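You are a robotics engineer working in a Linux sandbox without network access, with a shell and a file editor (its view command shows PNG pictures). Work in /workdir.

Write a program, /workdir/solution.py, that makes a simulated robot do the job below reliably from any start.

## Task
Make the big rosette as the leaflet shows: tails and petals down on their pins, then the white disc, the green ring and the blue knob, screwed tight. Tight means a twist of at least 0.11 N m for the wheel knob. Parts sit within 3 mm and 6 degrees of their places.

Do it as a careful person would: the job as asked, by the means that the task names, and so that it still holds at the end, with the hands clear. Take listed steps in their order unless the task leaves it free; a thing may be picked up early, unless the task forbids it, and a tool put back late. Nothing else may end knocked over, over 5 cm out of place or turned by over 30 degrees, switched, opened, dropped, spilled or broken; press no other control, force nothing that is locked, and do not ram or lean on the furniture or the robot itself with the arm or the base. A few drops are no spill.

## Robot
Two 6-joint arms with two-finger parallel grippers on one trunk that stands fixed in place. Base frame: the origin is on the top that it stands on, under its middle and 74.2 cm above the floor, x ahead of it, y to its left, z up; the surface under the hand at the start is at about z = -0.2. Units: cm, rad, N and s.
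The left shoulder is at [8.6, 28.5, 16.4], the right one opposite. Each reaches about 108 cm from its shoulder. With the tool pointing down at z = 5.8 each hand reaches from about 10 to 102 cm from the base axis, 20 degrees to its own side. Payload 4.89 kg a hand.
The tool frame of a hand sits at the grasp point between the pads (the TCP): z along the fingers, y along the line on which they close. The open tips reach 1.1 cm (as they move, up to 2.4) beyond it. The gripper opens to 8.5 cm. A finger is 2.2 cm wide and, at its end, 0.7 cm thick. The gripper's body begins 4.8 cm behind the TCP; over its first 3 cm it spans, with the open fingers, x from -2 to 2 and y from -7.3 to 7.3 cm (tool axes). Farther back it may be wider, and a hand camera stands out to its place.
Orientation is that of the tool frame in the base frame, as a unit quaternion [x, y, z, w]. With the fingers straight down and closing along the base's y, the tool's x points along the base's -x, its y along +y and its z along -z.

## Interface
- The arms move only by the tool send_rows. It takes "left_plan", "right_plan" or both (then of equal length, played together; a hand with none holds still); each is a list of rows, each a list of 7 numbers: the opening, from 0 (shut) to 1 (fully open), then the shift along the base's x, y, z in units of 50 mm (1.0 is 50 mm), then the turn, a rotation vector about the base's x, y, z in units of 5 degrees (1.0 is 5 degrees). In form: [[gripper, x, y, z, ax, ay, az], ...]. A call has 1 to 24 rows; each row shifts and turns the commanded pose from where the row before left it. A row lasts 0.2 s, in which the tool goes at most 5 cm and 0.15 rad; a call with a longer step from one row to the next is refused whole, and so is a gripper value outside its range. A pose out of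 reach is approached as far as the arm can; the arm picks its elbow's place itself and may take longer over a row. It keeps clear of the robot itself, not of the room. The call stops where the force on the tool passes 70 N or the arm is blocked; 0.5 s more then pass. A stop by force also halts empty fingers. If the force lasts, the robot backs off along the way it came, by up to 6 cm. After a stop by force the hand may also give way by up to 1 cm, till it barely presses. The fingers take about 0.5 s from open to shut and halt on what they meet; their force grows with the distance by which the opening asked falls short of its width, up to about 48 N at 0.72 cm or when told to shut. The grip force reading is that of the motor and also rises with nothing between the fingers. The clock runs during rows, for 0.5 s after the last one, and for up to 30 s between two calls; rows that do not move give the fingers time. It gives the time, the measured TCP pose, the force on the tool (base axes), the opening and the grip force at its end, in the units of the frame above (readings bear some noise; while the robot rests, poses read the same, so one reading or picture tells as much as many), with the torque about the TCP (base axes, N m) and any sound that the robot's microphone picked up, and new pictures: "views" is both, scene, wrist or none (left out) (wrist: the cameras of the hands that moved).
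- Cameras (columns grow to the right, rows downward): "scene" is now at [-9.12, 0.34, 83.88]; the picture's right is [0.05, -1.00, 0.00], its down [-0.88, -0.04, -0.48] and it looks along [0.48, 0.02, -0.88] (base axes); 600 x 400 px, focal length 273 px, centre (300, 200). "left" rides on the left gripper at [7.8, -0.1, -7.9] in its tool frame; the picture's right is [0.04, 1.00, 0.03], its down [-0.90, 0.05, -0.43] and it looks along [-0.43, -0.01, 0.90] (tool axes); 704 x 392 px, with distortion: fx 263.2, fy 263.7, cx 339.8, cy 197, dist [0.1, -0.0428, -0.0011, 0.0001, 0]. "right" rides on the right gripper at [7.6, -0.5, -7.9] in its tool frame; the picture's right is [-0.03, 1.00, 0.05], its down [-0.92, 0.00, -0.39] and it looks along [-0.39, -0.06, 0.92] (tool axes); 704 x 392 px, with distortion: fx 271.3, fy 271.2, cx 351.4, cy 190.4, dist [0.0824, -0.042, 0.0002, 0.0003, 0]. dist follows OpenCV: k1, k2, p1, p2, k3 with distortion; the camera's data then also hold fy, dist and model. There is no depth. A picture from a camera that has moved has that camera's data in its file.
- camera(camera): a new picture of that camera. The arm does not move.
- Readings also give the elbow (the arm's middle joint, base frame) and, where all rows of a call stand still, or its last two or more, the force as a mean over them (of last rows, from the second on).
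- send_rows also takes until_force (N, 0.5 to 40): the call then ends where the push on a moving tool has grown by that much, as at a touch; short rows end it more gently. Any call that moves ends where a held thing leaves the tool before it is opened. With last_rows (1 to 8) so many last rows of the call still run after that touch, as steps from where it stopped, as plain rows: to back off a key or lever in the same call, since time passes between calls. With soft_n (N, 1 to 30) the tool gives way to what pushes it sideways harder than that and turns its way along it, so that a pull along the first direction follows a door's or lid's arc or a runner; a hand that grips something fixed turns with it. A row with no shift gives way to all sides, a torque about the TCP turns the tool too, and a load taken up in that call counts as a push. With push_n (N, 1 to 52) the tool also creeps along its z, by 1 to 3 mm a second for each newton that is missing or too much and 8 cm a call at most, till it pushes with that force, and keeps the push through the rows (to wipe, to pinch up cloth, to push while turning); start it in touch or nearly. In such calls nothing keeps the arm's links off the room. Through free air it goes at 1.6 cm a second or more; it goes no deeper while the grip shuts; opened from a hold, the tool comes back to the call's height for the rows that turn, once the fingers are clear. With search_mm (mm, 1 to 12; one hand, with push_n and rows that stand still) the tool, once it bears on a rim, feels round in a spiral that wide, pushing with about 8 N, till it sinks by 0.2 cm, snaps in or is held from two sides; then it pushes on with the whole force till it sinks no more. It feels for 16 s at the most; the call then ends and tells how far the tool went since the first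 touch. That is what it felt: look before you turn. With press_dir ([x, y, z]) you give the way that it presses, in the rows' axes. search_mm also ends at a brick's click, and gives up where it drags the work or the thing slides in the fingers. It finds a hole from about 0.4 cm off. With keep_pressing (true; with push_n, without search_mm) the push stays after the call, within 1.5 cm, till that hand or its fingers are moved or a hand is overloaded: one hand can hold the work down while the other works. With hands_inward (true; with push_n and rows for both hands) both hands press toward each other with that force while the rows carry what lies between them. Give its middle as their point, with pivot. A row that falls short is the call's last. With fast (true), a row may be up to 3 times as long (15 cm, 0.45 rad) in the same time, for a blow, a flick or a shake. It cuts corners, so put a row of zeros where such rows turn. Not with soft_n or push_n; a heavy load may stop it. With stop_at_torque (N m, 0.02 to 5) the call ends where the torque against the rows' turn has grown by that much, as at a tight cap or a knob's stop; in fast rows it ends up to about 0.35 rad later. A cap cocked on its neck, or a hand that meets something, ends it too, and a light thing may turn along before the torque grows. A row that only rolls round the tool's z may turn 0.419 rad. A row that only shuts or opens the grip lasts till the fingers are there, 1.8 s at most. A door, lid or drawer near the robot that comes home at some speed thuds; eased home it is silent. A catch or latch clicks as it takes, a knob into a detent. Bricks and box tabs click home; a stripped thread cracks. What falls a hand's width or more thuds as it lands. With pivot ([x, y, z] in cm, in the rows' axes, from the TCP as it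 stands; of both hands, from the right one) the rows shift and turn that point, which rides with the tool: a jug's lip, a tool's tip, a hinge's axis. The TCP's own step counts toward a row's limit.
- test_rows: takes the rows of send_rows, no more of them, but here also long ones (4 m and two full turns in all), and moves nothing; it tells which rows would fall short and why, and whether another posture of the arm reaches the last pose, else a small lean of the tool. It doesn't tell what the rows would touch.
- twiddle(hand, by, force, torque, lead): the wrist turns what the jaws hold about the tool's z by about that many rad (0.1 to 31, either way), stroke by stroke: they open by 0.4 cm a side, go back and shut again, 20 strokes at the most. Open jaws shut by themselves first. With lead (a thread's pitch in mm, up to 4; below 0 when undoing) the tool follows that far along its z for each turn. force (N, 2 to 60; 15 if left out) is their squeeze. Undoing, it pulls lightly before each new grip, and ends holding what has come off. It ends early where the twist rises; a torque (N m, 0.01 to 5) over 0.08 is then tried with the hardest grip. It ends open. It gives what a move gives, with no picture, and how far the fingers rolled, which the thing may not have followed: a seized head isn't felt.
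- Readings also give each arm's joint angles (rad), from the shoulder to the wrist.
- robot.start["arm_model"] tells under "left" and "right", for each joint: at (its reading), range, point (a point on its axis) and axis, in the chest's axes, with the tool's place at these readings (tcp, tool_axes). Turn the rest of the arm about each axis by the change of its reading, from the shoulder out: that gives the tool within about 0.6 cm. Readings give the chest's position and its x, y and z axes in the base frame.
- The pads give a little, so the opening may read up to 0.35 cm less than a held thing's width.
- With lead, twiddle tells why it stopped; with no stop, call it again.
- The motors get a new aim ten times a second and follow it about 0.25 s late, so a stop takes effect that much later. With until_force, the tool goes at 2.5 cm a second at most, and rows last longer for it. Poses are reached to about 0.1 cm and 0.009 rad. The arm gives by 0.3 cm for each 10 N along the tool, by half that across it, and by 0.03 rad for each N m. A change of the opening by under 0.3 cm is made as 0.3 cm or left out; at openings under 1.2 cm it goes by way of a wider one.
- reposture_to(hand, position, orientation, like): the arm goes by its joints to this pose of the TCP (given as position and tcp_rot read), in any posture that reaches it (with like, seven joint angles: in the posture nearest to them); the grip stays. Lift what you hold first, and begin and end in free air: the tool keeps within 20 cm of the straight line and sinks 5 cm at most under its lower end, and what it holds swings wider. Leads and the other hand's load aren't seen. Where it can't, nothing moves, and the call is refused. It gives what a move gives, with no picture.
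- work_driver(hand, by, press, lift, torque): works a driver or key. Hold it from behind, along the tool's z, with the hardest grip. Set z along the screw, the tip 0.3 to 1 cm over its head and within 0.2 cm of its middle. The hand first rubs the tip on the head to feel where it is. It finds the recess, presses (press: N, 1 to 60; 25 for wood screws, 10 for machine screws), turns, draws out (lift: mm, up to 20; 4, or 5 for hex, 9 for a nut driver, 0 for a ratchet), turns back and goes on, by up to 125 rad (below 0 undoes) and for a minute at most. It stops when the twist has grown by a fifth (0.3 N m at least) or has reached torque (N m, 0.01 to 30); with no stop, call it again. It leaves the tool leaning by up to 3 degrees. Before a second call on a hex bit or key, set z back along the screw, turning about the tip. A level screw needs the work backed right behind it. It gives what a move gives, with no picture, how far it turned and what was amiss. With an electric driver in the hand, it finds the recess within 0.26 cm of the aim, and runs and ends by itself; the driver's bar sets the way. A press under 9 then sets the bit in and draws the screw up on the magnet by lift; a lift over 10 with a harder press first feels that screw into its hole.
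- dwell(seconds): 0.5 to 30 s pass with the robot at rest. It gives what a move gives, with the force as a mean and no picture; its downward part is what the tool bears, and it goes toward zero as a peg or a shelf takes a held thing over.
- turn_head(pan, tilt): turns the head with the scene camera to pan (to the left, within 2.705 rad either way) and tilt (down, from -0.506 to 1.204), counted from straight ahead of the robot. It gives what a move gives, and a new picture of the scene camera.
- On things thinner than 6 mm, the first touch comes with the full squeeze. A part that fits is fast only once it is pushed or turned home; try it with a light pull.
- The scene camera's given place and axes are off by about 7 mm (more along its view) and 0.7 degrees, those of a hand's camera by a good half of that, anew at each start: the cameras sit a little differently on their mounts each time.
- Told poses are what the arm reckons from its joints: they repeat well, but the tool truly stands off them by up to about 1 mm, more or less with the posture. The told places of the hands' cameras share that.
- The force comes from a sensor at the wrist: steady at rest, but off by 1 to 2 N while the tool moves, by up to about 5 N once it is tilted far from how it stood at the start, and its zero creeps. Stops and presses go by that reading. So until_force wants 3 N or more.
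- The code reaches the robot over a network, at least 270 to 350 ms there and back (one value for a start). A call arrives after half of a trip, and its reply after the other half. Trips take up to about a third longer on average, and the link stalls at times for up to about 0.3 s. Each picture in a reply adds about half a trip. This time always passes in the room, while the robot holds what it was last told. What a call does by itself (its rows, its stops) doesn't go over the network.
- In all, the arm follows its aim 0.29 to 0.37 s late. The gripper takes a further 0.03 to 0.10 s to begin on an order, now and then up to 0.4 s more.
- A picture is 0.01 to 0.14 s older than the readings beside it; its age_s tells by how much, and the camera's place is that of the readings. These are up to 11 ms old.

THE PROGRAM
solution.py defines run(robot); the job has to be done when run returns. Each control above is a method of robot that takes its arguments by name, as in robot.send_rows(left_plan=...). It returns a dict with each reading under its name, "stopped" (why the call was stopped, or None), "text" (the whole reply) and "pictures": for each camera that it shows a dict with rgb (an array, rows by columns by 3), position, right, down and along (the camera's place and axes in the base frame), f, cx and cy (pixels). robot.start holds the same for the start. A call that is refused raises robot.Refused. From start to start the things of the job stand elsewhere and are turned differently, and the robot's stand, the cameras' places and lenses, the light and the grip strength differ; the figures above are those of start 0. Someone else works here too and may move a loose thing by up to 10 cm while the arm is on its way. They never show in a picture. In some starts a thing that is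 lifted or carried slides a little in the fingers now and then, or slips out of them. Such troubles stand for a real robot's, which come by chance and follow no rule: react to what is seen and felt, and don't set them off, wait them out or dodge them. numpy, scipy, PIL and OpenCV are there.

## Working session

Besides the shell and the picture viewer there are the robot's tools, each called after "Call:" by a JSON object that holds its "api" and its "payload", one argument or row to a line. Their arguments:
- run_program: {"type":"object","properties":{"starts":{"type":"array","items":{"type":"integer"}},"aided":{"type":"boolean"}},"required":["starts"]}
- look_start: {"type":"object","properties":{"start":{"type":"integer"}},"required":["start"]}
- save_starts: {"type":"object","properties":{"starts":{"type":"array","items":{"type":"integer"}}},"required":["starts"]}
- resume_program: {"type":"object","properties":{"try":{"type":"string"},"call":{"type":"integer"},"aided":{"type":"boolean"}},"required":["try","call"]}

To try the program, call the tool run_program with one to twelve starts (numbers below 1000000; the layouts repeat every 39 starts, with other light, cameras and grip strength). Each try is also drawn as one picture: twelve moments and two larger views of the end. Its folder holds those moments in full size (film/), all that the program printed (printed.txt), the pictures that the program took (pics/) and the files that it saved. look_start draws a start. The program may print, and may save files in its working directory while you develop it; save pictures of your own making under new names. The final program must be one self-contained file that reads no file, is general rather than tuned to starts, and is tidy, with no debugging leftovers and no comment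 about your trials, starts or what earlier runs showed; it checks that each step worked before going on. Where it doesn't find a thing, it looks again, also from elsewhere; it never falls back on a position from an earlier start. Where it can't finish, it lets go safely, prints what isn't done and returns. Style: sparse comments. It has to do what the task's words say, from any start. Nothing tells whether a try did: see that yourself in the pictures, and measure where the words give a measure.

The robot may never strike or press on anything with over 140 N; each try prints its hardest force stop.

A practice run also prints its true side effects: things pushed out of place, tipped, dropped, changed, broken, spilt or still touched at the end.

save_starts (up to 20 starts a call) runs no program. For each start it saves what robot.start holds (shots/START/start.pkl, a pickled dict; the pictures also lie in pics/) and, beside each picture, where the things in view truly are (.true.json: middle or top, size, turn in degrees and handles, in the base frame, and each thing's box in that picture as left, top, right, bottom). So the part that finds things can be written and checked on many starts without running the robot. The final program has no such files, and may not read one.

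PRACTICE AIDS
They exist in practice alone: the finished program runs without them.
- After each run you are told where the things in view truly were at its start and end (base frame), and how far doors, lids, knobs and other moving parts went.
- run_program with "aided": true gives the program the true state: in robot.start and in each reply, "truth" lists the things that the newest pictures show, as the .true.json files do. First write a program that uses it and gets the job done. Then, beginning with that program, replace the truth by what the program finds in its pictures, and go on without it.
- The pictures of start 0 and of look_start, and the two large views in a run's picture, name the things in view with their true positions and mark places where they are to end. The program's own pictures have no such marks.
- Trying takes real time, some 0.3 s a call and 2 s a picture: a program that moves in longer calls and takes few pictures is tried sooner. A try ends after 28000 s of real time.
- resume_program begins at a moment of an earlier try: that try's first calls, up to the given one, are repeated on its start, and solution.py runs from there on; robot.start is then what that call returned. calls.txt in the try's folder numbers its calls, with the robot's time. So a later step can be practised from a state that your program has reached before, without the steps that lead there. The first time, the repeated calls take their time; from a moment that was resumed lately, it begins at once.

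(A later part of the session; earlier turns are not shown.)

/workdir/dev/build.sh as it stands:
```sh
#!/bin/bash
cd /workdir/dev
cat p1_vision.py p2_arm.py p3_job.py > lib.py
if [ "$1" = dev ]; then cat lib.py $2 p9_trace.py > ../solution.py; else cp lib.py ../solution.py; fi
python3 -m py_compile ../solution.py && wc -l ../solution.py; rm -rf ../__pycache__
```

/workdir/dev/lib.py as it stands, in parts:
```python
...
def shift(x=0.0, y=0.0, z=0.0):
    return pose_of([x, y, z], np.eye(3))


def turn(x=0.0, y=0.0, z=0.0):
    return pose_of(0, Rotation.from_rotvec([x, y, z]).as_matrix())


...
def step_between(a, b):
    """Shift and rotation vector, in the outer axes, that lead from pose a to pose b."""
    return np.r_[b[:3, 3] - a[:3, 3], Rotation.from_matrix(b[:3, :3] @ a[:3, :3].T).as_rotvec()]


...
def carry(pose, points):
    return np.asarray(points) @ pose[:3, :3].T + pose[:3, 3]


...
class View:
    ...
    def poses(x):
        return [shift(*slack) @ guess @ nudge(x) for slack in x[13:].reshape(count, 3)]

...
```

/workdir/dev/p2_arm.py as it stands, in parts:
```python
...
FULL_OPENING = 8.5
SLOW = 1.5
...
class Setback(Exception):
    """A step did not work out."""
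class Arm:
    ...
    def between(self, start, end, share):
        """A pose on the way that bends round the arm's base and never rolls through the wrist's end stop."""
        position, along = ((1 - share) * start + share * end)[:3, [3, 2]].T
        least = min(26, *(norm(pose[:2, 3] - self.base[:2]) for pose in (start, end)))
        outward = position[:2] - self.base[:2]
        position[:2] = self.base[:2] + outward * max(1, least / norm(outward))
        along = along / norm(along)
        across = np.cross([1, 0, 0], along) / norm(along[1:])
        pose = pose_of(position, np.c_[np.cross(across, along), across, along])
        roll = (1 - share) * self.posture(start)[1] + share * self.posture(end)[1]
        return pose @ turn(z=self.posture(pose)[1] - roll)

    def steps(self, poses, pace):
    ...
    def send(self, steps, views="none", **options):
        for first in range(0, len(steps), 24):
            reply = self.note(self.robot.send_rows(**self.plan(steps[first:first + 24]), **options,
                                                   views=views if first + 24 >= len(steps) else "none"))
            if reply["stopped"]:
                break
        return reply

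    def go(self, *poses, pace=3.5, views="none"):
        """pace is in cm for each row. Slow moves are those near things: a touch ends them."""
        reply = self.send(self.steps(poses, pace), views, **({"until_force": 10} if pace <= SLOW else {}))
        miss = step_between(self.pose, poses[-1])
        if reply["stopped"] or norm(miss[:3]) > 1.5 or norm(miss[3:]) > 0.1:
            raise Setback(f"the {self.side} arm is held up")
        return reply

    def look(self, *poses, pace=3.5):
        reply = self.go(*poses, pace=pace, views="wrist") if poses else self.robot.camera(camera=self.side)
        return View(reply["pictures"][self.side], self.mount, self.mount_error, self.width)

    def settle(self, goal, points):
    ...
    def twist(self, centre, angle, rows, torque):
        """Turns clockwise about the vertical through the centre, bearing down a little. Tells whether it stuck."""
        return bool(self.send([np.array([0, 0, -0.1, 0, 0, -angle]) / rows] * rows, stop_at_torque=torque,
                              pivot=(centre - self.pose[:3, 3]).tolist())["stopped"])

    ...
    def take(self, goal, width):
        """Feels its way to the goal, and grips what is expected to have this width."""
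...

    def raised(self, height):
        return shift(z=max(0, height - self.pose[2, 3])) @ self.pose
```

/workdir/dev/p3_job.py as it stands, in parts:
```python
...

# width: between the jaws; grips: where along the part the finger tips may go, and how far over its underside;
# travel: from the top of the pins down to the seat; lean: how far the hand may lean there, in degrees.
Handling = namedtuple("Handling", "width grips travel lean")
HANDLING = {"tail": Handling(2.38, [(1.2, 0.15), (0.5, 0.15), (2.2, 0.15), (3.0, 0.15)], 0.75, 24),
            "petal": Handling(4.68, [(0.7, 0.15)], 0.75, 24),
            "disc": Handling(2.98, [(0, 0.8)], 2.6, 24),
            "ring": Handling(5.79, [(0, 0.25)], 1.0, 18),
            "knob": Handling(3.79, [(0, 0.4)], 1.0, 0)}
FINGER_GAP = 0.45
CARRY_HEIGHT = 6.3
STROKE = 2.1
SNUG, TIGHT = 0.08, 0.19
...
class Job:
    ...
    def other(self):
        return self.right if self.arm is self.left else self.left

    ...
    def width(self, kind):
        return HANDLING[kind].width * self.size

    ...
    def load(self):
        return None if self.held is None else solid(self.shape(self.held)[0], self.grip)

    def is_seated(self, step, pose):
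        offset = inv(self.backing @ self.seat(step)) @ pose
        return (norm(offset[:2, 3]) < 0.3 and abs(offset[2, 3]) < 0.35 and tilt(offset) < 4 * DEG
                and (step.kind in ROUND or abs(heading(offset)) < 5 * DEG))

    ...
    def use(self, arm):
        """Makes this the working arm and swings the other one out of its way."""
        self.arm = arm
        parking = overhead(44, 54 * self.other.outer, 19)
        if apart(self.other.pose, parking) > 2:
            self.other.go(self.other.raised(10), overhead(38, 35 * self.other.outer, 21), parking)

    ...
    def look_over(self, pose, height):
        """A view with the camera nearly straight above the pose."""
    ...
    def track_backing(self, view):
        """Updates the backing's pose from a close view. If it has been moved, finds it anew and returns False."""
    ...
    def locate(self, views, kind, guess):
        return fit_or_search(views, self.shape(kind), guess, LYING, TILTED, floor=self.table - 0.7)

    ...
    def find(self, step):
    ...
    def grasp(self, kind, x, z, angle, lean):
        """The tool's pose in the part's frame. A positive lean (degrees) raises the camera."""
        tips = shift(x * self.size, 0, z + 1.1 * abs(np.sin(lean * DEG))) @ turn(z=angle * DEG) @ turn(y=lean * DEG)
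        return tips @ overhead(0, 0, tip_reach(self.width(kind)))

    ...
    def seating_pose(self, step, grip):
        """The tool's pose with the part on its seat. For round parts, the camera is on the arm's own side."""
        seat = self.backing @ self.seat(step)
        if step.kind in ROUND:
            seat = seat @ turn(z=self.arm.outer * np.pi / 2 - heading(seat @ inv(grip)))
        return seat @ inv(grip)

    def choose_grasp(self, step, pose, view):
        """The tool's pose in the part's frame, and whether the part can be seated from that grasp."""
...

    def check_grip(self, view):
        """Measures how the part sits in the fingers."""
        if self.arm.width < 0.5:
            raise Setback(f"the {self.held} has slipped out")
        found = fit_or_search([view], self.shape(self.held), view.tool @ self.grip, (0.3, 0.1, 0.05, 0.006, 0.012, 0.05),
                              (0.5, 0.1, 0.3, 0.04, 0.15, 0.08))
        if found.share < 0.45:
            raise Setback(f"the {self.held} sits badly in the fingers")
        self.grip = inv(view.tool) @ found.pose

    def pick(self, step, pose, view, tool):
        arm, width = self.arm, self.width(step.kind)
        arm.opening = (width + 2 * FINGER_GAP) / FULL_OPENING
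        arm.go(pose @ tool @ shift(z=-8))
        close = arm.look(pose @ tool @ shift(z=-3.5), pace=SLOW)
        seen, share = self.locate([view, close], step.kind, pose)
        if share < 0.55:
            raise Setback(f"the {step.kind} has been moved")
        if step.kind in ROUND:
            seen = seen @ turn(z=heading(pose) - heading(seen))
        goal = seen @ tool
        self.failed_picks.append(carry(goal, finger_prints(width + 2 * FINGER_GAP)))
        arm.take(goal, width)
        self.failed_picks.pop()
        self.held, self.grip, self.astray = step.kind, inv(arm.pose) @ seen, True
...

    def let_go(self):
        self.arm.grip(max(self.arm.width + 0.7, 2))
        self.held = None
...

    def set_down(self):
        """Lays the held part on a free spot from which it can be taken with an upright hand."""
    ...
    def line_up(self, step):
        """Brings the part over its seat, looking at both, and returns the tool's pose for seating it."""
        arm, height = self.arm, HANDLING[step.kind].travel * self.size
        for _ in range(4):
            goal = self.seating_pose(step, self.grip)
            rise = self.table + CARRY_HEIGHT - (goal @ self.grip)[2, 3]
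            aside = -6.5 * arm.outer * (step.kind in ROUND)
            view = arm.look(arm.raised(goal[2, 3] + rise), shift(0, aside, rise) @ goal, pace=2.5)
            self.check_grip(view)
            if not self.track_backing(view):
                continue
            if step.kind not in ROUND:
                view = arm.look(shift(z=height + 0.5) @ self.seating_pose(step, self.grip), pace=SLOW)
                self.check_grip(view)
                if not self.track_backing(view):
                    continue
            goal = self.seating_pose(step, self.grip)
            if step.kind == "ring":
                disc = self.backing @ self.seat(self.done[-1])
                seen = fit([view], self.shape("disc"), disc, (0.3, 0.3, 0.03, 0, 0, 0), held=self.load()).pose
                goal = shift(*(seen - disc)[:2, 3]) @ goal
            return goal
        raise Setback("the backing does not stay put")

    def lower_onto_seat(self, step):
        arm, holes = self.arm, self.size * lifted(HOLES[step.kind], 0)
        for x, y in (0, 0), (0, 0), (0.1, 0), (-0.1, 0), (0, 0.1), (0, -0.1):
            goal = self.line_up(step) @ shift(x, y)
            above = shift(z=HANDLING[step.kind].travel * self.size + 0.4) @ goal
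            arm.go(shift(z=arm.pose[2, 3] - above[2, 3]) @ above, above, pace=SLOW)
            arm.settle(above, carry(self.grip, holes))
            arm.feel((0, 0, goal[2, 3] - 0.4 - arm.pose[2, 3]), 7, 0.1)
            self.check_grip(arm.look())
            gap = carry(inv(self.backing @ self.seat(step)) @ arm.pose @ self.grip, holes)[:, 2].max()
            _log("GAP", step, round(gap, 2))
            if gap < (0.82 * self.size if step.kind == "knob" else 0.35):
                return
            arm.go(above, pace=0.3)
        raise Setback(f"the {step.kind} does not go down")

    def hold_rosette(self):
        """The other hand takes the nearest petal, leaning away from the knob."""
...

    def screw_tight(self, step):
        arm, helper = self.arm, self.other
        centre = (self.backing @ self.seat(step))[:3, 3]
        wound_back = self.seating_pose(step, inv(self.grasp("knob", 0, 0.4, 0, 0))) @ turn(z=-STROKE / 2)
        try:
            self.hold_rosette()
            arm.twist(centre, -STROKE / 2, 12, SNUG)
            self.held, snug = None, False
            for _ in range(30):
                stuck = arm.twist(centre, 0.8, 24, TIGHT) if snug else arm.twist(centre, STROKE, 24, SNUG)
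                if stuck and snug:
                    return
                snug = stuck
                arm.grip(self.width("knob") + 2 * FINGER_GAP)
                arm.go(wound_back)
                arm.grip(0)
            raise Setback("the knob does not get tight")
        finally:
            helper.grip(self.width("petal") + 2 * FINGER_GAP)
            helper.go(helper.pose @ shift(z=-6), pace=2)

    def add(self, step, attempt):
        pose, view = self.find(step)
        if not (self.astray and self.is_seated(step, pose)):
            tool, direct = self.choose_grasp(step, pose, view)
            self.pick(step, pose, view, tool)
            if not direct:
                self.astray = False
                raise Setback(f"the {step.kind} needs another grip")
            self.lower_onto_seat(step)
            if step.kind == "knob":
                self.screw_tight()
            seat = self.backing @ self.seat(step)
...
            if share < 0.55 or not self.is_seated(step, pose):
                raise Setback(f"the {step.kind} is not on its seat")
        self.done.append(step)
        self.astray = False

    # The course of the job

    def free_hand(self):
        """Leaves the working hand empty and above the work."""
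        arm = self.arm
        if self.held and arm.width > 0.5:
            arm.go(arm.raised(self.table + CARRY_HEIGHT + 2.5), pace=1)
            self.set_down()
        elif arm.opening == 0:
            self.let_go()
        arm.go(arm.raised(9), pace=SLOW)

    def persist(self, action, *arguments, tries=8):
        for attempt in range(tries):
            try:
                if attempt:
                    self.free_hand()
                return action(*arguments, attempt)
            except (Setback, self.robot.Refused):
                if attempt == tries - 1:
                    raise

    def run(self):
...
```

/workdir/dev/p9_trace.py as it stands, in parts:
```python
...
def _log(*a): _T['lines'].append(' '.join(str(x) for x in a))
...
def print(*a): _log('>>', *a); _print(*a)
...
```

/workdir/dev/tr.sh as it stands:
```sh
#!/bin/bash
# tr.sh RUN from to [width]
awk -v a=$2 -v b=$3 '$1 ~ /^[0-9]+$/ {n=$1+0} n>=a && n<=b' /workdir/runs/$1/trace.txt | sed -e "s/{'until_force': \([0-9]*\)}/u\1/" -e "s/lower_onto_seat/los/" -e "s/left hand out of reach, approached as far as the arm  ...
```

Call:
{"api": "run_program", "payload": {
  "starts": [3],
  "aided": true
}}

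```text
start 3: the program ran to its end; ended at 225 s after 556 calls; force stops 0; side effects: none; picture: runs/018_start3/film.png
truly, at the start (base frame, cm): rosette backing middle [30.5, 10.7, 1.5], turned -84.0 degrees; rosette petal middle [29.7, -15.8, 0.7], turned -94.0 degrees; rosette petal middle [30.9, -26.7, 0.7], turned -84.0 degrees; rosette petal middle [38.4, -15.8, 0.7], turned -72.0 degrees; rosette petal middle [38.7, -25.9, 0.7], turned -84.0 degrees; rosette petal middle [45.5, -14.7, 0.7], turned -84.0 degrees; rosette petal middle [46.5, -25.0, 0.7], turned -84.0 degrees; rosette tail middle [27.8, 39.0, 0.7], turned 10.0 degrees; rosette tail middle [26.6, 33.2, 0.7], turned -177.0 degrees; rosette disc middle [39.4, 39.5, 0.4], turned -96.0 degrees; rosette ring middle [40.6, 26.9, 0.1], turned 68.0 degrees; wheel knob middle [13.9, 23.2, -0.2], turned -114.0 degrees; big rosette leaflet middle [61.2, 9.5, 12.4], turned -84.0 degrees; petal tray middle [38.2, -20.7, -0.1], turned -84.0 degrees; rosette parts tray middle [32.9, 35.3, -0.1], turned -87.0 degrees
truly, at the end (base frame, cm): rosette backing middle [30.5, 10.7, 1.5], turned -84.0 degrees; rosette petal middle [29.7, -15.8, 0.7], turned -94.0 degrees; rosette petal middle [30.9, -26.7, 0.7], turned -84.0 degrees; rosette petal middle [38.4, -15.8, 0.7], turned -72.0 degrees; rosette petal middle [38.7, -25.9, 0.7], turned -84.0 degrees; rosette petal middle [45.5, -14.7, 0.7], turned -84.0 degrees; rosette petal middle [46.5, -25.0, 0.7], turned -84.0 degrees; rosette tail middle [27.8, 39.0, 0.7], turned 10.0 degrees; rosette tail middle [26.6, 33.2, 0.7], turned -177.0 degrees; rosette disc middle [39.4, 39.5, 0.4], turned -96.0 degrees; rosette ring middle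 [40.6, 26.9, 0.1], turned 68.0 degrees; wheel knob middle [13.9, 23.2, -0.2], turned -114.0 degrees; petal tray middle [38.2, -20.7, -0.1], turned -84.0 degrees; white t-shirt middle [44.1, -47.4, 2.3], its own corners (two of the hem, then the upper outer ends) [[36.3, -48.6, -0.7], [43.4, -47.1, -0.7], [49.9, -56.7, -0.8], [38.0, -40.2, -0.8]], the middle of its top edge [52.7, -48.9, -0.4], 20% lying open; rosette parts tray middle [32.9, 35.3, -0.1], turned -87.0 degrees; big rosette leaflet middle [61.2, 9.5, 12.4], turned -84.0 degrees
```

```bash
cd /workdir && cat runs/018_start3/map.txt
```

```text
l az-75 z3: 26/0:.... 23/0:xxxx 23/12:.... 20/12:.... 20/24:.... 17/24:.... 17/36:r... 
l az-75 z8.5: 26/0:.... 23/0:.... 23/12:.... 20/12:.... 20/24:.... 17/24:.... 17/36:r... 
l az-50 z3: 26/0:.... 23/0:xxxx 23/12:.... 20/12:.... 20/24:.... 17/24:.... 17/36:r... 
l az-50 z8.5: 26/0:.... 23/0:.... 23/12:.... 20/12:.... 20/24:.... 17/24:.... 17/36:r... 
l az-25 z3: 26/0:.... 23/0:xxxx 23/12:.... 20/12:.... 20/24:.... 17/24:.... 17/36:r... 
l az-25 z8.5: 26/0:.... 23/0:.... 23/12:.... 20/12:.... 20/24:.... 17/24:.... 17/36:r... 
l az0 z3: 26/0:.... 23/0:xxxx 23/12:.... 20/12:.... 20/24:.... 17/24:.... 17/36:r... 
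l az0 z8.5: 26/0:.... 23/0:.... 23/12:.... 20/12:.... 20/24:.... 17/24:.... 17/36:r... 
l az20 z3: 26/0:.... 23/0:xxxx 23/12:.... 20/12:.... 20/24:.... 17/24:.... 17/36:r... 
l az20 z8.5: 26/0:.... 23/0:.... 23/12:.... 20/12:.... 20/24:.... 17/24:.... 17/36:r... 
r az-75 z3: 26/0:.... 23/0:xxxx 23/12:.... 20/12:.... 20/24:.... 17/24:.... 17/36:.... 
r az-75 z8.5: 26/0:.... 23/0:.... 23/12:.... 20/12:.... 20/24:.... 17/24:.... 17/36:.... 
r az-50 z3: 26/0:.... 23/0:xxxx 23/12:.... 20/12:.... 20/24:.... 17/24:.... 17/36:.... 
r az-50 z8.5: 26/0:.... 23/0:.... 23/12:.... 20/12:.... 20/24:.... 17/24:.... 17/36:.... 
r az-25 z3: 26/0:.... 23/0:xxxx 23/12:.... 20/12:.... 20/24:.... 17/24:.... 17/36:.... 
r az-25 z8.5: 26/0:.... 23/0:.... 23/12:.... 20/12:.... 20/24:.... 17/24:.... 17/36:.... 
r az0 z3: 26/0:.... 23/0:xxxx 23/12:.... 20/12:.... 20/24:.... 17/24:.... 17/36:.... 
r az0 z8.5: 26/0:.... 23/0:.... 23/12:.... 20/12:.... 20/24:.... 17/24:.... 17/36:.... 
r az20 z3: 26/0:.... 23/0:xxxx 23/12:.... 20/12:.... 20/24:.... 17/24:.... 17/36:.... 
r az20 z8.5: 26/0:.... 23/0:.... 23/12:.... 20/12:.... 20/24:.... 17/24:.... 17/36:.... 
```

```bash
cd /workdir && python3 - <<'EOF'
def rep(a,b):
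    global s
    assert s.count(a)==1,(s.count(a),a); s=s.replace(a,b)
def between(a,b,new):
    global s
    i=s.index(a); j=s.index(b,i) if b else len(s); s=s[:i]+new+s[j:]
p='/workdir/dev/p2_arm.py'; s=open(p).read()
rep('''        least = min(26, *(norm(pose[:2, 3] - self.base[:2]) for pose in (start, end)))
''','''        length, angle = norm(step_between(start, end).reshape(2, 3), axis=1)
        bulge = 2 * max(0, length + 15 * angle - 9)
        least = min(27, *(norm(pose[:2, 3] - self.base[:2]) + bulge * gone for pose, gone in ((start, share), (end, 1 - share))))
''')
between('''    def go(self''','''    def look(self''','''    def go(self, *poses, pace=3.5, views="none"):
        """pace is in cm for each row. Slow moves are those near things: a touch ends them."""
        for way in poses, poses[-1:]:
            reply = self.send(self.steps(way, pace), views, **({"until_force": 10} if pace <= SLOW else {}))
            distance, angle = norm(step_between(self.pose, poses[-1]).reshape(2, 3), axis=1)
            if reply["stopped"]:
                break
            if distance < 1 and angle < 0.1:
                return reply
        raise Setback(f"the {self.side} arm is held up")

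''')
between('''    def raised(self''',None,'''    def raised(self, height):
        """The pose drawn back along the fingers to this height."""
        return self.pose @ shift(z=max(0, height - self.pose[2, 3]) / self.pose[2, 2])
''')
open(p,'w').write(s)

p='/workdir/dev/p3_job.py'; s=open(p).read()
rep('''        self.check_grip(arm.look(shift(z=max(self.table + CARRY_HEIGHT - seen[2, 3], 1)) @ arm.pose, pace=SLOW))
''','''        self.check_grip(arm.look(shift(z=1) @ arm.pose, self.carrying_pose(), pace=SLOW))
''')
rep('''    def check_grip(self, view):''','''    def carrying_pose(self):
        arm = self.arm
        return arm.raised(arm.pose[2, 3] + self.table + CARRY_HEIGHT - carry(arm.pose, self.load())[:, 2].min())

    def check_grip(self, view):''')
rep('''        return self.arm.look(shift(z=4) @ self.arm.pose, pace=SLOW)''','''        return self.arm.look(self.arm.pose @ shift(z=-4), pace=SLOW)''')
rep('''arm.look(arm.raised(goal[2, 3] + rise), shift''','''arm.look(self.carrying_pose(), shift''')
rep('''            if gap < (0.82 * self.size if step.kind == "knob" else 0.35):''','''            if gap < HANDLING[step.kind].gap:''')
rep('''        return (norm(offset[:2, 3]) < 0.3 and abs(offset[2, 3]) < 0.35 and tilt''','''        return (norm(offset[:2, 3]) < 0.3 and -0.35 < offset[2, 3] < HANDLING[step.kind].gap and tilt''')
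between('''# width: between the jaws''','''FINGER_GAP =''','''# width: between the jaws; grips: where along the part the finger tips may go, and how far over its underside;
# travel: from the top of the pins down to the seat; gap: how far over the seat it may be when it is let go;
# lean: how far the hand may lean there, in degrees.
Handling = namedtuple("Handling", "width grips travel gap lean")
HANDLING = {"tail": Handling(2.38, [(1.2, 0.15), (0.5, 0.15), (2.2, 0.15), (3.0, 0.15)], 0.75, 0.35, 24),
            "petal": Handling(4.68, [(0.7, 0.15)], 0.75, 0.35, 24),
            "disc": Handling(2.98, [(0, 0.8)], 2.6, 0.35, 24),
            "ring": Handling(5.79, [(0, 0.25)], 1.0, 0.35, 18),
            "knob": Handling(3.79, [(0, 0.4)], 1.0, 1.15, 0)}
''')
between('''    def screw_tight(self''',None,'''    def add(self, step, attempt):
        pose, view = self.find(step)
        if not (self.astray and self.is_seated(step, pose)):
            tool, direct = self.choose_grasp(step, pose, view)
            self.pick(step, pose, view, tool)
            if not direct:
                self.astray = False
                raise Setback(f"the {step.kind} needs another grip")
            self.lower_onto_seat(step)
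            seat = self.backing @ self.seat(step)
            if step.kind == "knob":
                self.arm.twist(seat[:3, 3], STROKE / 2, 12, SNUG)
            pose, share = self.locate([self.let_go()], step.kind, seat)
            if share < 0.55 or not self.is_seated(step, pose):
                raise Setback(f"the {step.kind} is not on its seat")
        self.done.append(step)
        self.astray = False

    def screw_down(self, tool):
        """Turns the knob stroke by stroke: briskly till it is snug, then slowly till it is tight."""
        arm, snug = self.arm, False
        for _ in range(32):
            arm.grip(self.width("knob") + 2 * FINGER_GAP)
            arm.go(tool @ turn(z=-STROKE / 2))
            arm.grip(0)
            if abs(arm.width - self.width("knob")) > 0.4:
                break
            stuck = arm.twist(tool[:3, 3], 0.8 if snug else STROKE, 24, TIGHT if snug else SNUG)
            if stuck and snug:
                return
            snug = stuck
        raise Setback("the knob does not get tight")

    def tighten(self, attempt):
        arm, knob = self.left, self.steps[-1]
        self.use(arm)
        arm.opening = (self.width("knob") + 2 * FINGER_GAP) / FULL_OPENING
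        grip = inv(self.grasp("knob", 0, 0.4, 0, 0))
        if not self.track_backing(arm.look(arm.raised(10), shift(z=5) @ self.seating_pose(knob, grip))):
            raise Setback("the backing has been moved")
        tool = self.seating_pose(knob, grip)
        arm.take(tool, self.width("knob"))
        try:
            self.hold_rosette()
            self.screw_down(tool)
        finally:
            self.other.grip(self.width("petal") + 2 * FINGER_GAP)
            self.other.go(self.other.pose @ shift(z=-6), pace=2)
        pose, share = self.locate([self.let_go()], "knob", tool @ grip)
        _log("KNOB", share, (pose - tool @ grip)[:3, 3].round(2))
        if share < 0.55 or (pose - tool @ grip)[2, 3] > 0.25:
            raise Setback("the knob sticks before it is down")

    # The course of the job

    def free_hand(self):
        """Leaves the working hand empty and above the work."""
        arm = self.arm
        if self.held:
            arm.go(self.carrying_pose(), pace=SLOW)
            if arm.width > 0.5:
                self.set_down()
        if arm.opening == 0:
            self.let_go()
        arm.go(arm.raised(9), pace=2)

    def persist(self, action, *arguments, tries=8):
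        for attempt in range(tries):
            try:
                if attempt:
                    self.free_hand()
                return action(*arguments, attempt)
            except (Setback, self.robot.Refused):
                if attempt == tries - 1:
                    raise

    def run(self):
        for arm in self.arms:
            arm.go(shift(min(0, 36 - arm.pose[0, 3]), 0, 1) @ arm.pose)
        self.persist(self.read_leaflet)
        self.persist(self.calibrate, self.right)
        self.persist(self.calibrate, self.left)
        self.persist(self.make_room)
        for step in self.steps:
            self.persist(self.add, step)
        self.persist(self.tighten)
        self.use(self.left)
        self.look_over(self.backing, 21)


def run(robot):
    try:
        Job(robot).run()
    except Setback as setback:
        print(setback)
''')
open(p,'w').write(s)
EOF
dev/build.sh dev; python3 -m pyflakes dev/lib.py 2>&1 | head
```

```text
1188 ../solution.py
python3.13: No module named pyflakes
```

Call:
{"api": "run_program", "payload": {
  "starts": [6,3,2],
  "aided": true
}}

```text
start 6: the program ran to its end; ended at 1159 s after 418 calls; force stops 0; side effects: none; picture: runs/019_start6/film.png
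truly, at the start (base frame, cm): rosette backing middle [30.2, 17.6, 1.8], turned 110.0 degrees; rosette petal middle [28.3, -13.6, 0.9], turned -58.0 degrees; rosette petal middle [26.7, -23.4, 0.9], turned 175.0 degrees; rosette petal middle [35.4, -11.1, 0.9], turned 90.0 degrees; rosette petal middle [34.9, -23.2, 0.9], turned -93.0 degrees; rosette petal middle [43.2, -12.6, 0.9], turned -93.0 degrees; rosette petal middle [42.6, -23.7, 0.9], turned -93.0 degrees; rosette tail middle [31.6, 50.9, 0.9], turned -178.0 degrees; rosette tail middle [31.8, 45.2, 0.9], turned -178.0 degrees; rosette tail middle [31.9, 39.6, 0.9], turned -178.0 degrees; rosette disc middle [46.0, 46.8, 0.6], turned 97.0 degrees; rosette ring middle [44.2, 32.3, 0.3], turned 29.0 degrees; big rosette leaflet middle [62.1, 13.3, 12.6], turned -96.0 degrees; petal tray middle [35.2, -17.7, 0.1], turned -93.0 degrees; rosette parts tray middle [38.2, 41.5, 0.1], turned -88.0 degrees
truly, at the end (base frame, cm): rosette backing middle [30.3, 15.1, 1.8], turned 108.0 degrees; rosette petal middle [30.8, 10.5, 1.4], turned -43.0 degrees; rosette petal middle [21.9, 12.3, 1.4], turned -161.0 degrees; rosette petal middle [25.9, 8.9, 1.4], turned -101.0 degrees; rosette petal middle [31.8, 15.6, 1.4], turned 18.0 degrees; rosette petal middle [28.0, 19.1, 1.4], turned 78.0 degrees; rosette petal middle [23.0, 17.5, 1.4], turned 139.0 degrees; rosette tail middle [39.0, 13.8, 0.5], turned 4.0 degrees; rosette tail middle [38.3, 17.7, 0.5], turned 18.0 degrees; rosette tail middle [36.6, 21.3, 0.5], turned 32.0 degrees; rosette disc middle [26.9, 14.0, 2.5], turned -22.0 degrees; rosette ring middle [26.8, 14.1, 2.8], turned -74.0 degrees; wheel knob middle [26.9, 14.0, 4.0], turned 68.0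 degrees; white t-shirt middle [34.5, -42.1, 2.5], its own corners (two of the hem, then the upper outer ends) [[26.6, -41.8, -0.5], [33.9, -41.7, -0.5], [38.5, -52.4, -0.5], [29.8, -33.9, -0.5]], the middle of its top edge [42.7, -45.2, -0.1], 20% lying open; big rosette leaflet middle [62.1, 13.3, 12.6], turned -96.0 degrees; rosette parts tray middle [38.2, 41.5, 0.1], turned -88.0 degrees
@ 57 the left arm is held up
@ 265 the ring has been moved
@ 294 the knob needs another grip
calls 418 cpu 26

start 3: the program ran to its end; ended at 1192 s after 434 calls; force stops 0; side effects: none; picture: runs/019_start3/film.png
truly, at the start (base frame, cm): rosette backing middle [30.5, 10.7, 1.5], turned -84.0 degrees; rosette petal middle [29.7, -15.8, 0.7], turned -94.0 degrees; rosette petal middle [30.9, -26.7, 0.7], turned -84.0 degrees; rosette petal middle [38.4, -15.8, 0.7], turned -72.0 degrees; rosette petal middle [38.7, -25.9, 0.7], turned -84.0 degrees; rosette petal middle [45.5, -14.7, 0.7], turned -84.0 degrees; rosette petal middle [46.5, -25.0, 0.7], turned -84.0 degrees; rosette tail middle [27.8, 39.0, 0.7], turned 10.0 degrees; rosette tail middle [26.6, 33.2, 0.7], turned -177.0 degrees; rosette disc middle [39.4, 39.5, 0.4], turned -96.0 degrees; rosette ring middle [40.6, 26.9, 0.1], turned 68.0 degrees; wheel knob middle [13.9, 23.2, -0.2], turned -114.0 degrees; big rosette leaflet middle [61.2, 9.5, 12.4], turned -84.0 degrees; petal tray middle [38.2, -20.7, -0.1], turned -84.0 degrees; rosette parts tray middle [32.9, 35.3, -0.1], turned -87.0 degrees
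truly, at the end (base frame, cm): rosette backing middle [30.6, 10.8, 1.5], turned -82.0 degrees; rosette petal middle [30.9, 15.2, 1.0], turned 127.0 degrees; rosette petal middle [32.0, 6.7, 1.0], turned -113.0 degrees; rosette petal middle [37.0, 7.3, 1.0], turned -53.0 degrees; rosette petal middle [35.8, 15.8, 1.0], turned 70.0 degrees; rosette petal middle [29.1, 10.7, 1.0], turned -174.0 degrees; rosette petal middle [38.8, 11.9, 1.0], turned 7.0 degrees; rosette tail middle [22.7, 13.6, 0.3], turned 171.0 degrees; rosette tail middle [22.7, 9.9, 0.3], turned -174.0 degrees; rosette tail middle [23.7, 6.3, 0.3], turned -160.0 degrees; rosette disc middle [33.9, 11.3, 2.2], turned 159.0 degrees; rosette ring middle [33.9, 11.3, 2.4], turned 60.0 degrees; wheel knob middle [34.0, 11.3, 3.6], turned 56.0 degrees; white t-shirt middle [44.1, -47.4, 2.3], its own corners (two of the hem, then the upper outer ends) [[36.3, -48.6, -0.7], [43.4, -47.1, -0.7], [49.9, -56.7, -0.8], [38.0, -40.2, -0.8]], the middle of its top edge [52.7, -48.9, -0.4], 20% lying open; big rosette leaflet middle [61.2, 9.5, 12.4], turned -84.0 degrees; rosette parts tray middle [32.9, 35.3, -0.1], turned -87.0 degrees
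@ 132 the petal is not on its seat
@ 271 the ring is not on its seat
@ 286 the knob needs another grip
calls 434 cpu 28

start 2: the program ran to its end; ended at 990 s after 381 calls; force stops 0; side effects: none; picture: runs/019_start2/film.png
truly, at the start (base frame, cm): rosette backing middle [47.7, 7.9, 1.8], turned -177.0 degrees; rosette petal middle [29.8, -15.5, 0.9], turned -98.0 degrees; rosette petal middle [28.2, -27.0, 0.9], turned -98.0 degrees; rosette petal middle [37.7, -16.5, 0.9], turned -98.0 degrees; rosette petal middle [35.5, -29.0, 0.9], turned -156.0 degrees; rosette petal middle [45.4, -18.4, 0.9], turned 77.0 degrees; rosette petal middle [44.4, -30.8, 0.9], turned 97.0 degrees; rosette tail middle [39.4, 41.3, 0.9], turned -5.0 degrees; rosette tail middle [42.0, 47.3, 0.9], turned 158.0 degrees; rosette tail middle [38.2, 36.3, 0.9], turned 173.0 degrees; rosette disc middle [52.5, 40.5, 0.6], turned -108.0 degrees; rosette ring middle [52.0, 29.6, 0.3], turned 46.0 degrees; wheel knob middle [34.5, 30.7, 0.5], turned 133.0 degrees; petal tray middle [36.9, -22.3, 0.1], turned -98.0 degrees; big rosette leaflet middle [66.0, 7.3, 12.6], turned -97.0 degrees; rosette parts tray middle [44.5, 37.2, 0.1], turned -97.0 degrees
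truly, at the end (base frame, cm): rosette backing middle [46.4, 7.6, 1.8], turned -175.0 degrees; rosette petal middle [50.9, 7.0, 1.4], turned 35.0 degrees; rosette petal middle [47.1, -1.0, 1.4], turned -85.0 degrees; rosette petal middle [51.4, 1.9, 1.4], turned -25.0 degrees; rosette petal middle [42.4, 1.1, 1.4], turned -145.0 degrees; rosette petal middle [46.2, 9.2, 1.4], turned 95.0 degrees; rosette petal middle [42.0, 6.2, 1.4], turned 156.0 degrees; rosette tail middle [49.5, 15.8, 0.5], turned 82.0 degrees; rosette tail middle [45.5, 15.9, 0.5], turned 97.0 degrees; rosette tail middle [41.8, 15.0, 0.5], turned 109.0 degrees; rosette disc middle [46.7, 4.1, 2.5], turned 158.0 degrees; rosette ring middle [46.8, 4.1, 2.8], turned -46.0 degrees; wheel knob middle [46.7, 4.1, 4.0], turned 64.0 degrees; big rosette leaflet middle [66.0, 7.3, 12.6], turned -97.0 degrees; white t-shirt middle [37.3, -45.7, 2.5], its own corners (two of the hem, then the upper outer ends) [[29.4, -45.2, -0.5], [36.7, -45.3, -0.5], [41.0, -56.1, -0.5], [32.8, -37.4, -0.5]], the middle of its top edge [45.4, -49.0, -0.1], 20% lying open; petal tray middle [36.9, -22.3, 0.1], turned -98.0 degrees
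@ 94 the left arm is held up
@ 172 the petal is not on its seat
calls 381 cpu 25
```

```bash
cd /workdir && for s in 6 3 2; do echo "== $s"; grep -E "hold_rosette|KNOB" runs/019_start$s/trace.txt | sed 's/, /,/g' | cut -c1-150 | tail -3; grep -A1 "screw_down/twist" runs/019_start$s/trace.txt | grep -v '^--' | paste - - | sed -e 's/, /,/g' -e 's/.*stop_at_torque.: //' -e "s/'stopped': 'stopped in/STOP/" -e 's/(left hand.*one.}//' | awk 'NR<=2{print} {a[NR]=$0} END{print NR; for(i=NR-2;i<=NR;i++) print a[i]}' | cut -c1-200; done; dev/tr.sh 019_start6 55 62; echo; dev/tr.sh 019_start3 129 136;echo; dev/tr.sh 019_start3 268 275; echo; dev/tr.sh 019_start2 92 99; echo;  dev/tr.sh 019_start2 169 176
```

```text
== 6
327 t843 hold_rosette/take/feel r {'until_force': 4} p [25.54,7.11,3.37] w 5.36 F [0.2,1.1,-0.1] M [-0.14,0.02,0.0] 
328 t845 hold_rosette/take/grip r  p [25.55,7.09,3.36] w 4.56 F [0.3,1.1,-0.2] M [-0.12,0.04,0.0] 
KNOB 0.9583333333333334 [ 0.08 -0.06 -0.02]
0.08} p [26.87,13.99,5.93] w 3.68 F [0.2,0.9,0.6] M [-0.09,0.02,0.01] 	       [('king',[30.2,15.2,1.8],109.0,0),('knob',[26.9,14.0,4.8],-165.0,0)]
0.08} p [26.88,13.91,6.08] w 3.72 F [-0.1,0.2,0.5] M [0.02,-0.01,0.0] 	       [('king',[30.2,15.1,1.8],109.0,0),('knob',[26.9,13.9,4.8],75.0,0)]
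21
0.08} p [26.97,13.89,5.96] w 3.72 F [0.5,4.5,0.5] M [-0.07,-0.03,-0.01] 	       [('king',[30.2,15.0,1.8],109.0,0),('knob',[26.9,13.9,4.1],-167.0,0)]
0.08} p [26.93,13.99,5.95] w 3.72 F [-0.1,0.1,-0.2] M [-0.05,-0.07,-0.11] {STOP row 23 	       [('king',[30.3,15.1,1.8],109.0,0),('knob',[26.9,14.0,4.0],83.0,0)]
0.19} p [26.95,13.94,6.13] w 3.68 F [-1.1,0.8,1.4] M [0.02,-0.22,-0.11] {STOP row 9 	       [('king',[30.3,15.1,1.8],108.0,0),('knob',[26.9,14.0,4.0],68.0,0)]
== 3
319 t807 hold_rosette/take/feel r {'until_force': 4} p [31.4,5.21,3.05] w 5.11 F [0.2,-1.7,0.5] M [0.16,0.07,0.01] 
320 t809 hold_rosette/take/grip r  p [31.4,5.19,3.05] w 4.32 F [0.0,-1.2,0.5] M [0.11,0.04,-0.02] 
KNOB 0.9508771929824561 [ 0.07 -0.01 -0.04]
0.08} p [33.86,11.5,5.65] w 3.48 F [-0.3,1.8,1.3] M [-0.21,0.1,-0.06] {STOP row 3 	       [('king',[31.1,10.9,1.5],-87.0,0),('knob',[34.5,11.1,4.3],124.0,0)]
0.19} p [34.13,11.41,5.68] w 3.48 F [7.1,6.8,2.7] M [0.02,0.38,0.06] 	       [('king',[30.9,10.7,1.5],-87.0,1),('knob',[34.3,10.9,4.3],78.0,1)]
27
0.19} p [33.92,11.26,5.57] w 3.53 F [-0.2,0.6,0.2] M [-0.06,0.01,0.03] 	       [('king',[30.6,10.8,1.5],-82.0,1),('knob',[33.9,11.3,3.6],125.0,1)]
0.08} p [33.91,11.23,5.49] w 3.48 F [-0.2,0.9,-0.6] M [0.01,-0.01,-0.07] {STOP row 14 	       [('king',[30.6,10.8,1.5],-82.0,0),('knob',[33.9,11.3,3.6],66.0,0)]
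0.19} p [33.92,11.24,5.46] w 3.53 F [0.9,1.0,0.5] M [0.02,0.16,-0.18] {STOP row 7 	       [('king',[30.6,10.8,1.5],-83.0,0),('knob',[33.9,11.3,3.6],56.0,0)]
== 2
310 t763 hold_rosette/take/feel r {'until_force': 4} p [47.3,-2.88,3.35] w 5.33 F [-0.5,-3.0,0.0] M [0.41,-0.07,-0.02] 
311 t764 hold_rosette/take/grip r  p [47.3,-2.89,3.37] w 4.47 F [-1.0,-2.9,2.9] M [0.41,-0.05,-0.01] 
KNOB 0.9826388888888888 [ 0.09 -0.02 -0.09]
0.08} p [46.67,4.04,5.94] w 3.64 F [-0.3,3.3,1.2] M [0.0,0.0,0.02] 	       [('king',[46.4,7.6,1.8],-175.0,0),('knob',[46.7,4.0,4.5],-118.0,0)]
0.08} p [46.71,4.05,5.96] w 3.69 F [0.6,0.5,0.8] M [-0.01,0.08,0.0] 	       [('king',[46.4,7.6,1.8],-175.0,0),('knob',[46.7,4.0,4.5],121.0,0)]
16
0.08} p [46.67,4.06,5.92] w 3.69 F [0.0,3.3,1.6] M [0.01,-0.03,0.02] 	       [('king',[46.3,7.6,1.8],-174.0,0),('knob',[46.7,4.1,4.0],115.0,0)]
0.08} p [46.67,4.04,5.99] w 3.69 F [-0.3,0.7,1.7] M [-0.08,0.01,-0.08] {STOP row 11 	       [('king',[46.3,7.6,1.8],-174.0,0),('knob',[46.7,4.1,4.0],71.0,0)]
0.19} p [46.7,4.07,5.98] w 3.64 F [0.3,-0.7,1.2] M [-0.2,0.18,0.05] {STOP row 5 	       [('king',[46.4,7.6,1.8],-175.0,0),('knob',[46.7,4.1,4.0],64.0,0)]
55 t134 pick/take/grip l  p [31.0,45.24,3.22] w 2.37 F [-0.5,0.0,1.0] M [0.01,-0.11,0.01] 
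56 t138 pick/look l u10 p [31.52,45.27,8.36] w 2.37 F [-0.8,-0.2,-0.3] M [0.01,-0.13,0.01] 
   fit 80 pick/check_grip [56] share 1.00 at [32.41,45.26,5.73] yaw -178.5 tilt 0.3 d [-0.07,0.02,-0.02] [0.0,0.3,-0.1]
57 t144 los/line_up/look l  p [38.52,19.56,8.36] w 0.0 F [-0.6,0.1,-0.4] M [-0.02,-0.12,0.01] {STOP row 24 (left hand): the held thing left the tool; the commanded pose is now the measured o
!! SETBACK the left arm is held up
58 t145 free_hand l u10 p [38.52,19.58,8.46] w 0.0 F [-0.5,0.1,-0.4] M [-0.01,-0.08,-0.02] 
59 t147 free_hand/let_go/grip l  p [38.52,19.58,8.46] w 2.0 F [-0.6,0.3,-0.5] M [-0.04,-0.11,-0.02] 
60 t150 free_hand/let_go/look l u10 p [38.17,19.47,12.36] w 2.0 F [-0.5,-0.3,-0.9] M [0.06,-0.09,0.01] 
61 t151 free_hand l  p [38.17,19.47,12.36] w 2.0 F [0.0,-0.3,-1.2] M [0.05,-0.03,0.01] 
62 t154 find/lookouts/look l  p [32.98,6.06,32.09] w 2.0 F [-0.4,0.1,0.1] M [0.0,-0.06,0.0] 

129 t322 los/feel r u7 p [28.36,10.53,2.94] w 4.37 F [0.1,-0.1,1.3] M [-0.02,0.04,0.02] {STOP row 15 (rig'}
   fit 267 los/check_grip [130] share 0.88 at [28.97,10.59,0.65] yaw -173.9 tilt 0.6 d [0.03,-0.0,-0.01] [0.0,0.3,0.2]
GAP Step(colour='orange',kind='petal',seat=0) 0.08
131 t325 let_go/grip r  p [28.37,10.54,2.93] w 5.11 F [0.5,0.2,0.9] M [-0.01,0.08,0.01] 
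132 t327 let_go/look r u10 p [28.43,10.49,6.92] w 5.11 F [0.0,0.1,0.3] M [-0.01,0.01,0.0] 
   fit 268 locate [132] share 0.82 at [28.94,10.59,0.55] yaw -173.5 tilt 0.0 d [0.06,-0.07,-0.06] [0.0,0.0,0.4]
   WIDE 272 share 0.99 at [28.96,10.56,0.62] d [0.05,-0.04,0.01] [6.0,1.5,-2.2]
!! SETBACK the petal is not on its seat
133 t329 free_hand r  p [28.4,10.44,9.0] w 5.11 F [0.2,0.0,0.5] M [0.01,0.03,-0.02] 
134 t335 find/lookouts/look r  p [32.84,6.33,31.09] w 5.11 F [0.2,0.6,0.1] M [-0.08,0.02,0.0] 
135 t337 find/lookouts/look r  p [33.05,6.09,32.07] w 5.11 F [0.3,0.2,0.1] M [-0.02,0.04,0.01] 
136 t340 find/look_over/look r  p [33.98,10.68,14.0] w 5.11 F [0.3,-0.4,1.0] M [0.06,0.05,0.0] 
   fit 308 find/locate [136] share 0.94 at [28.99,10.63,0.61] yaw -174.5 tilt 0.0 d [0.03,0.04,0.4] [0.0,-0.0,-0.3]

268 t679 los/feel l u7 p [33.94,11.26,4.13] w 5.4 F [0.4,-0.4,0.1] M [0.03,0.03,-0.01] {STOP row 18 (lef'}
   fit 604 los/check_grip [269] share 0.73 at [33.93,11.24,1.8] yaw -10.0 tilt 0.3 d [0.02,-0.02,-0.02] [0.1,0.1,-0.0]
GAP Step(colour='green',kind='ring',seat=0) -0.05
270 t682 let_go/grip l  p [33.93,11.26,4.13] w 6.17 F [0.1,-0.2,-0.6] M [0.01,0.02,-0.02] 
271 t684 let_go/look l u10 p [33.91,11.29,8.11] w 6.17 F [0.7,0.4,-0.6] M [-0.05,0.12,-0.01] 
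   fit 617 locate [271] share 0.89 at [33.93,10.87,1.4] yaw -173.0 tilt 0.0 d [0.01,0.33,-0.5] [-0.0,0.0,0.0]
!! SETBACK the ring is not on its seat
272 t686 free_hand l  p [33.89,11.29,9.0] w 6.17 F [1.2,0.4,-0.8] M [-0.07,0.2,-0.03] 
273 t690 find/lookouts/look l  p [33.08,6.01,32.03] w 6.17 F [0.5,0.4,-0.2] M [-0.04,0.1,-0.01] 
274 t693 find/look_over/look l  p [39.23,11.43,13.96] w 6.17 F [0.5,0.2,-0.4] M [-0.04,0.07,-0.01] 
   fit 630 find/locate [274] share 0.90 at [33.96,11.28,1.73] yaw -0.0 tilt 0.0 d [-0.27,-0.21,1.18] [0.0,0.0,-0.0]
275 t697 find/lookouts/look l  p [33.0,36.0,31.94] w 6.17 F [0.2,-0.8,-1.1] M [0.12,0.06,-0.02] 

92 t220 pick/look l u10 p [37.66,36.39,8.27] w 2.31 F [0.4,-0.2,-0.2] M [0.04,0.07,-0.01] 
   fit 202 pick/check_grip [92] share 0.98 at [38.11,36.36,5.65] yaw 172.8 tilt 0.2 d [0.04,0.03,0.01] [-0.0,0.2,-0.2]
93 t224 los/line_up/look l  p [41.38,15.27,8.21] w 2.31 F [0.1,-0.3,0.1] M [0.04,0.03,0.01] 
   fit 203 los/line_up/check_grip [93] share 0.96 at [41.55,14.73,5.56] yaw 107.1 tilt 0.3 d [-0.09,0.01,-0.03] [0.0,-0.0,0.0]
   fit 204 los/line_up/track_backing [93] share 0.98 at [45.92,3.72,-0.62] yaw 92.8 tilt 0.0 d [-0.01,-0.01,0.01] [0.0,0.0,-0.2]
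94 t227 los/line_up/look l u10 p [41.37,15.46,4.0] w 0.0 F [-0.3,-0.4,0.6] M [0.06,-0.04,0.02] {STOP row 4 (left hand): the held thing left the tool; the commanded pose is now the measured o
!! SETBACK the left arm is held up
95 t230 free_hand l u10 p [41.33,15.49,8.34] w 0.0 F [0.2,-0.2,0.2] M [0.04,0.04,-0.02] 
96 t231 free_hand/let_go/grip l  p [41.33,15.49,8.34] w 2.0 F [-0.1,-0.2,0.1] M [0.03,0.0,-0.02] 
97 t234 free_hand/let_go/look l u10 p [41.37,15.5,12.28] w 2.0 F [0.0,-0.3,0.0] M [0.04,0.01,-0.01] 
98 t236 free_hand l  p [41.37,15.5,12.27] w 2.0 F [0.1,-0.3,-0.3] M [0.04,0.04,-0.01] 
99 t240 find/lookouts/look l  p [33.08,5.97,32.12] w 2.0 F [0.3,0.1,0.2] M [-0.01,0.06,0.01] 

169 t413 los/feel r u7 p [41.05,0.48,3.29] w 4.55 F [-0.3,0.3,0.7] M [-0.03,-0.01,-0.01] {STOP row 15 (rig'}
   fit 388 los/check_grip [170] share 0.40 at [41.85,0.94,0.99] yaw -150.7 tilt 0.3 d [-0.24,0.04,0.01] [0.0,0.1,-3.5]
   WIDE 390 share 0.98 at [42.24,1.25,0.95] d [-0.74,-0.01,-0.04] [-1.2,0.3,-0.1]
GAP Step(colour='orange',kind='petal',seat=2) 0.03
171 t415 let_go/grip r  p [41.05,0.48,3.29] w 5.25 F [-0.4,0.1,0.7] M [-0.03,-0.05,-0.01] 
172 t418 let_go/look r u10 p [40.96,0.41,7.26] w 5.25 F [0.0,-0.1,-0.3] M [0.03,0.01,-0.01] 
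   fit 401 locate [172] share 1.00 at [42.18,1.19,1.01] yaw -147.6 tilt 0.0 d [-0.7,0.06,0.06] [-0.0,-0.0,-0.1]
!! SETBACK the petal is not on its seat
173 t420 free_hand r  p [40.99,0.34,9.04] w 5.25 F [-0.8,-0.2,-0.3] M [0.05,-0.11,-0.01] 
174 t422 find/lookouts/look r  p [33.0,6.0,31.92] w 5.25 F [-0.8,0.2,0.4] M [-0.03,-0.11,-0.01] 
175 t426 find/look_over/look r  p [47.54,1.14,13.98] w 5.25 F [-0.5,-0.1,0.4] M [0.02,-0.08,0.01] 
   fit 426 find/locate [175] share 1.00 at [42.22,1.17,1.03] yaw -148.2 tilt 0.0 d [0.19,-0.18,0.58] [0.0,-0.0,-0.4]
176 choose_grasp/can_go every row is in reach
```

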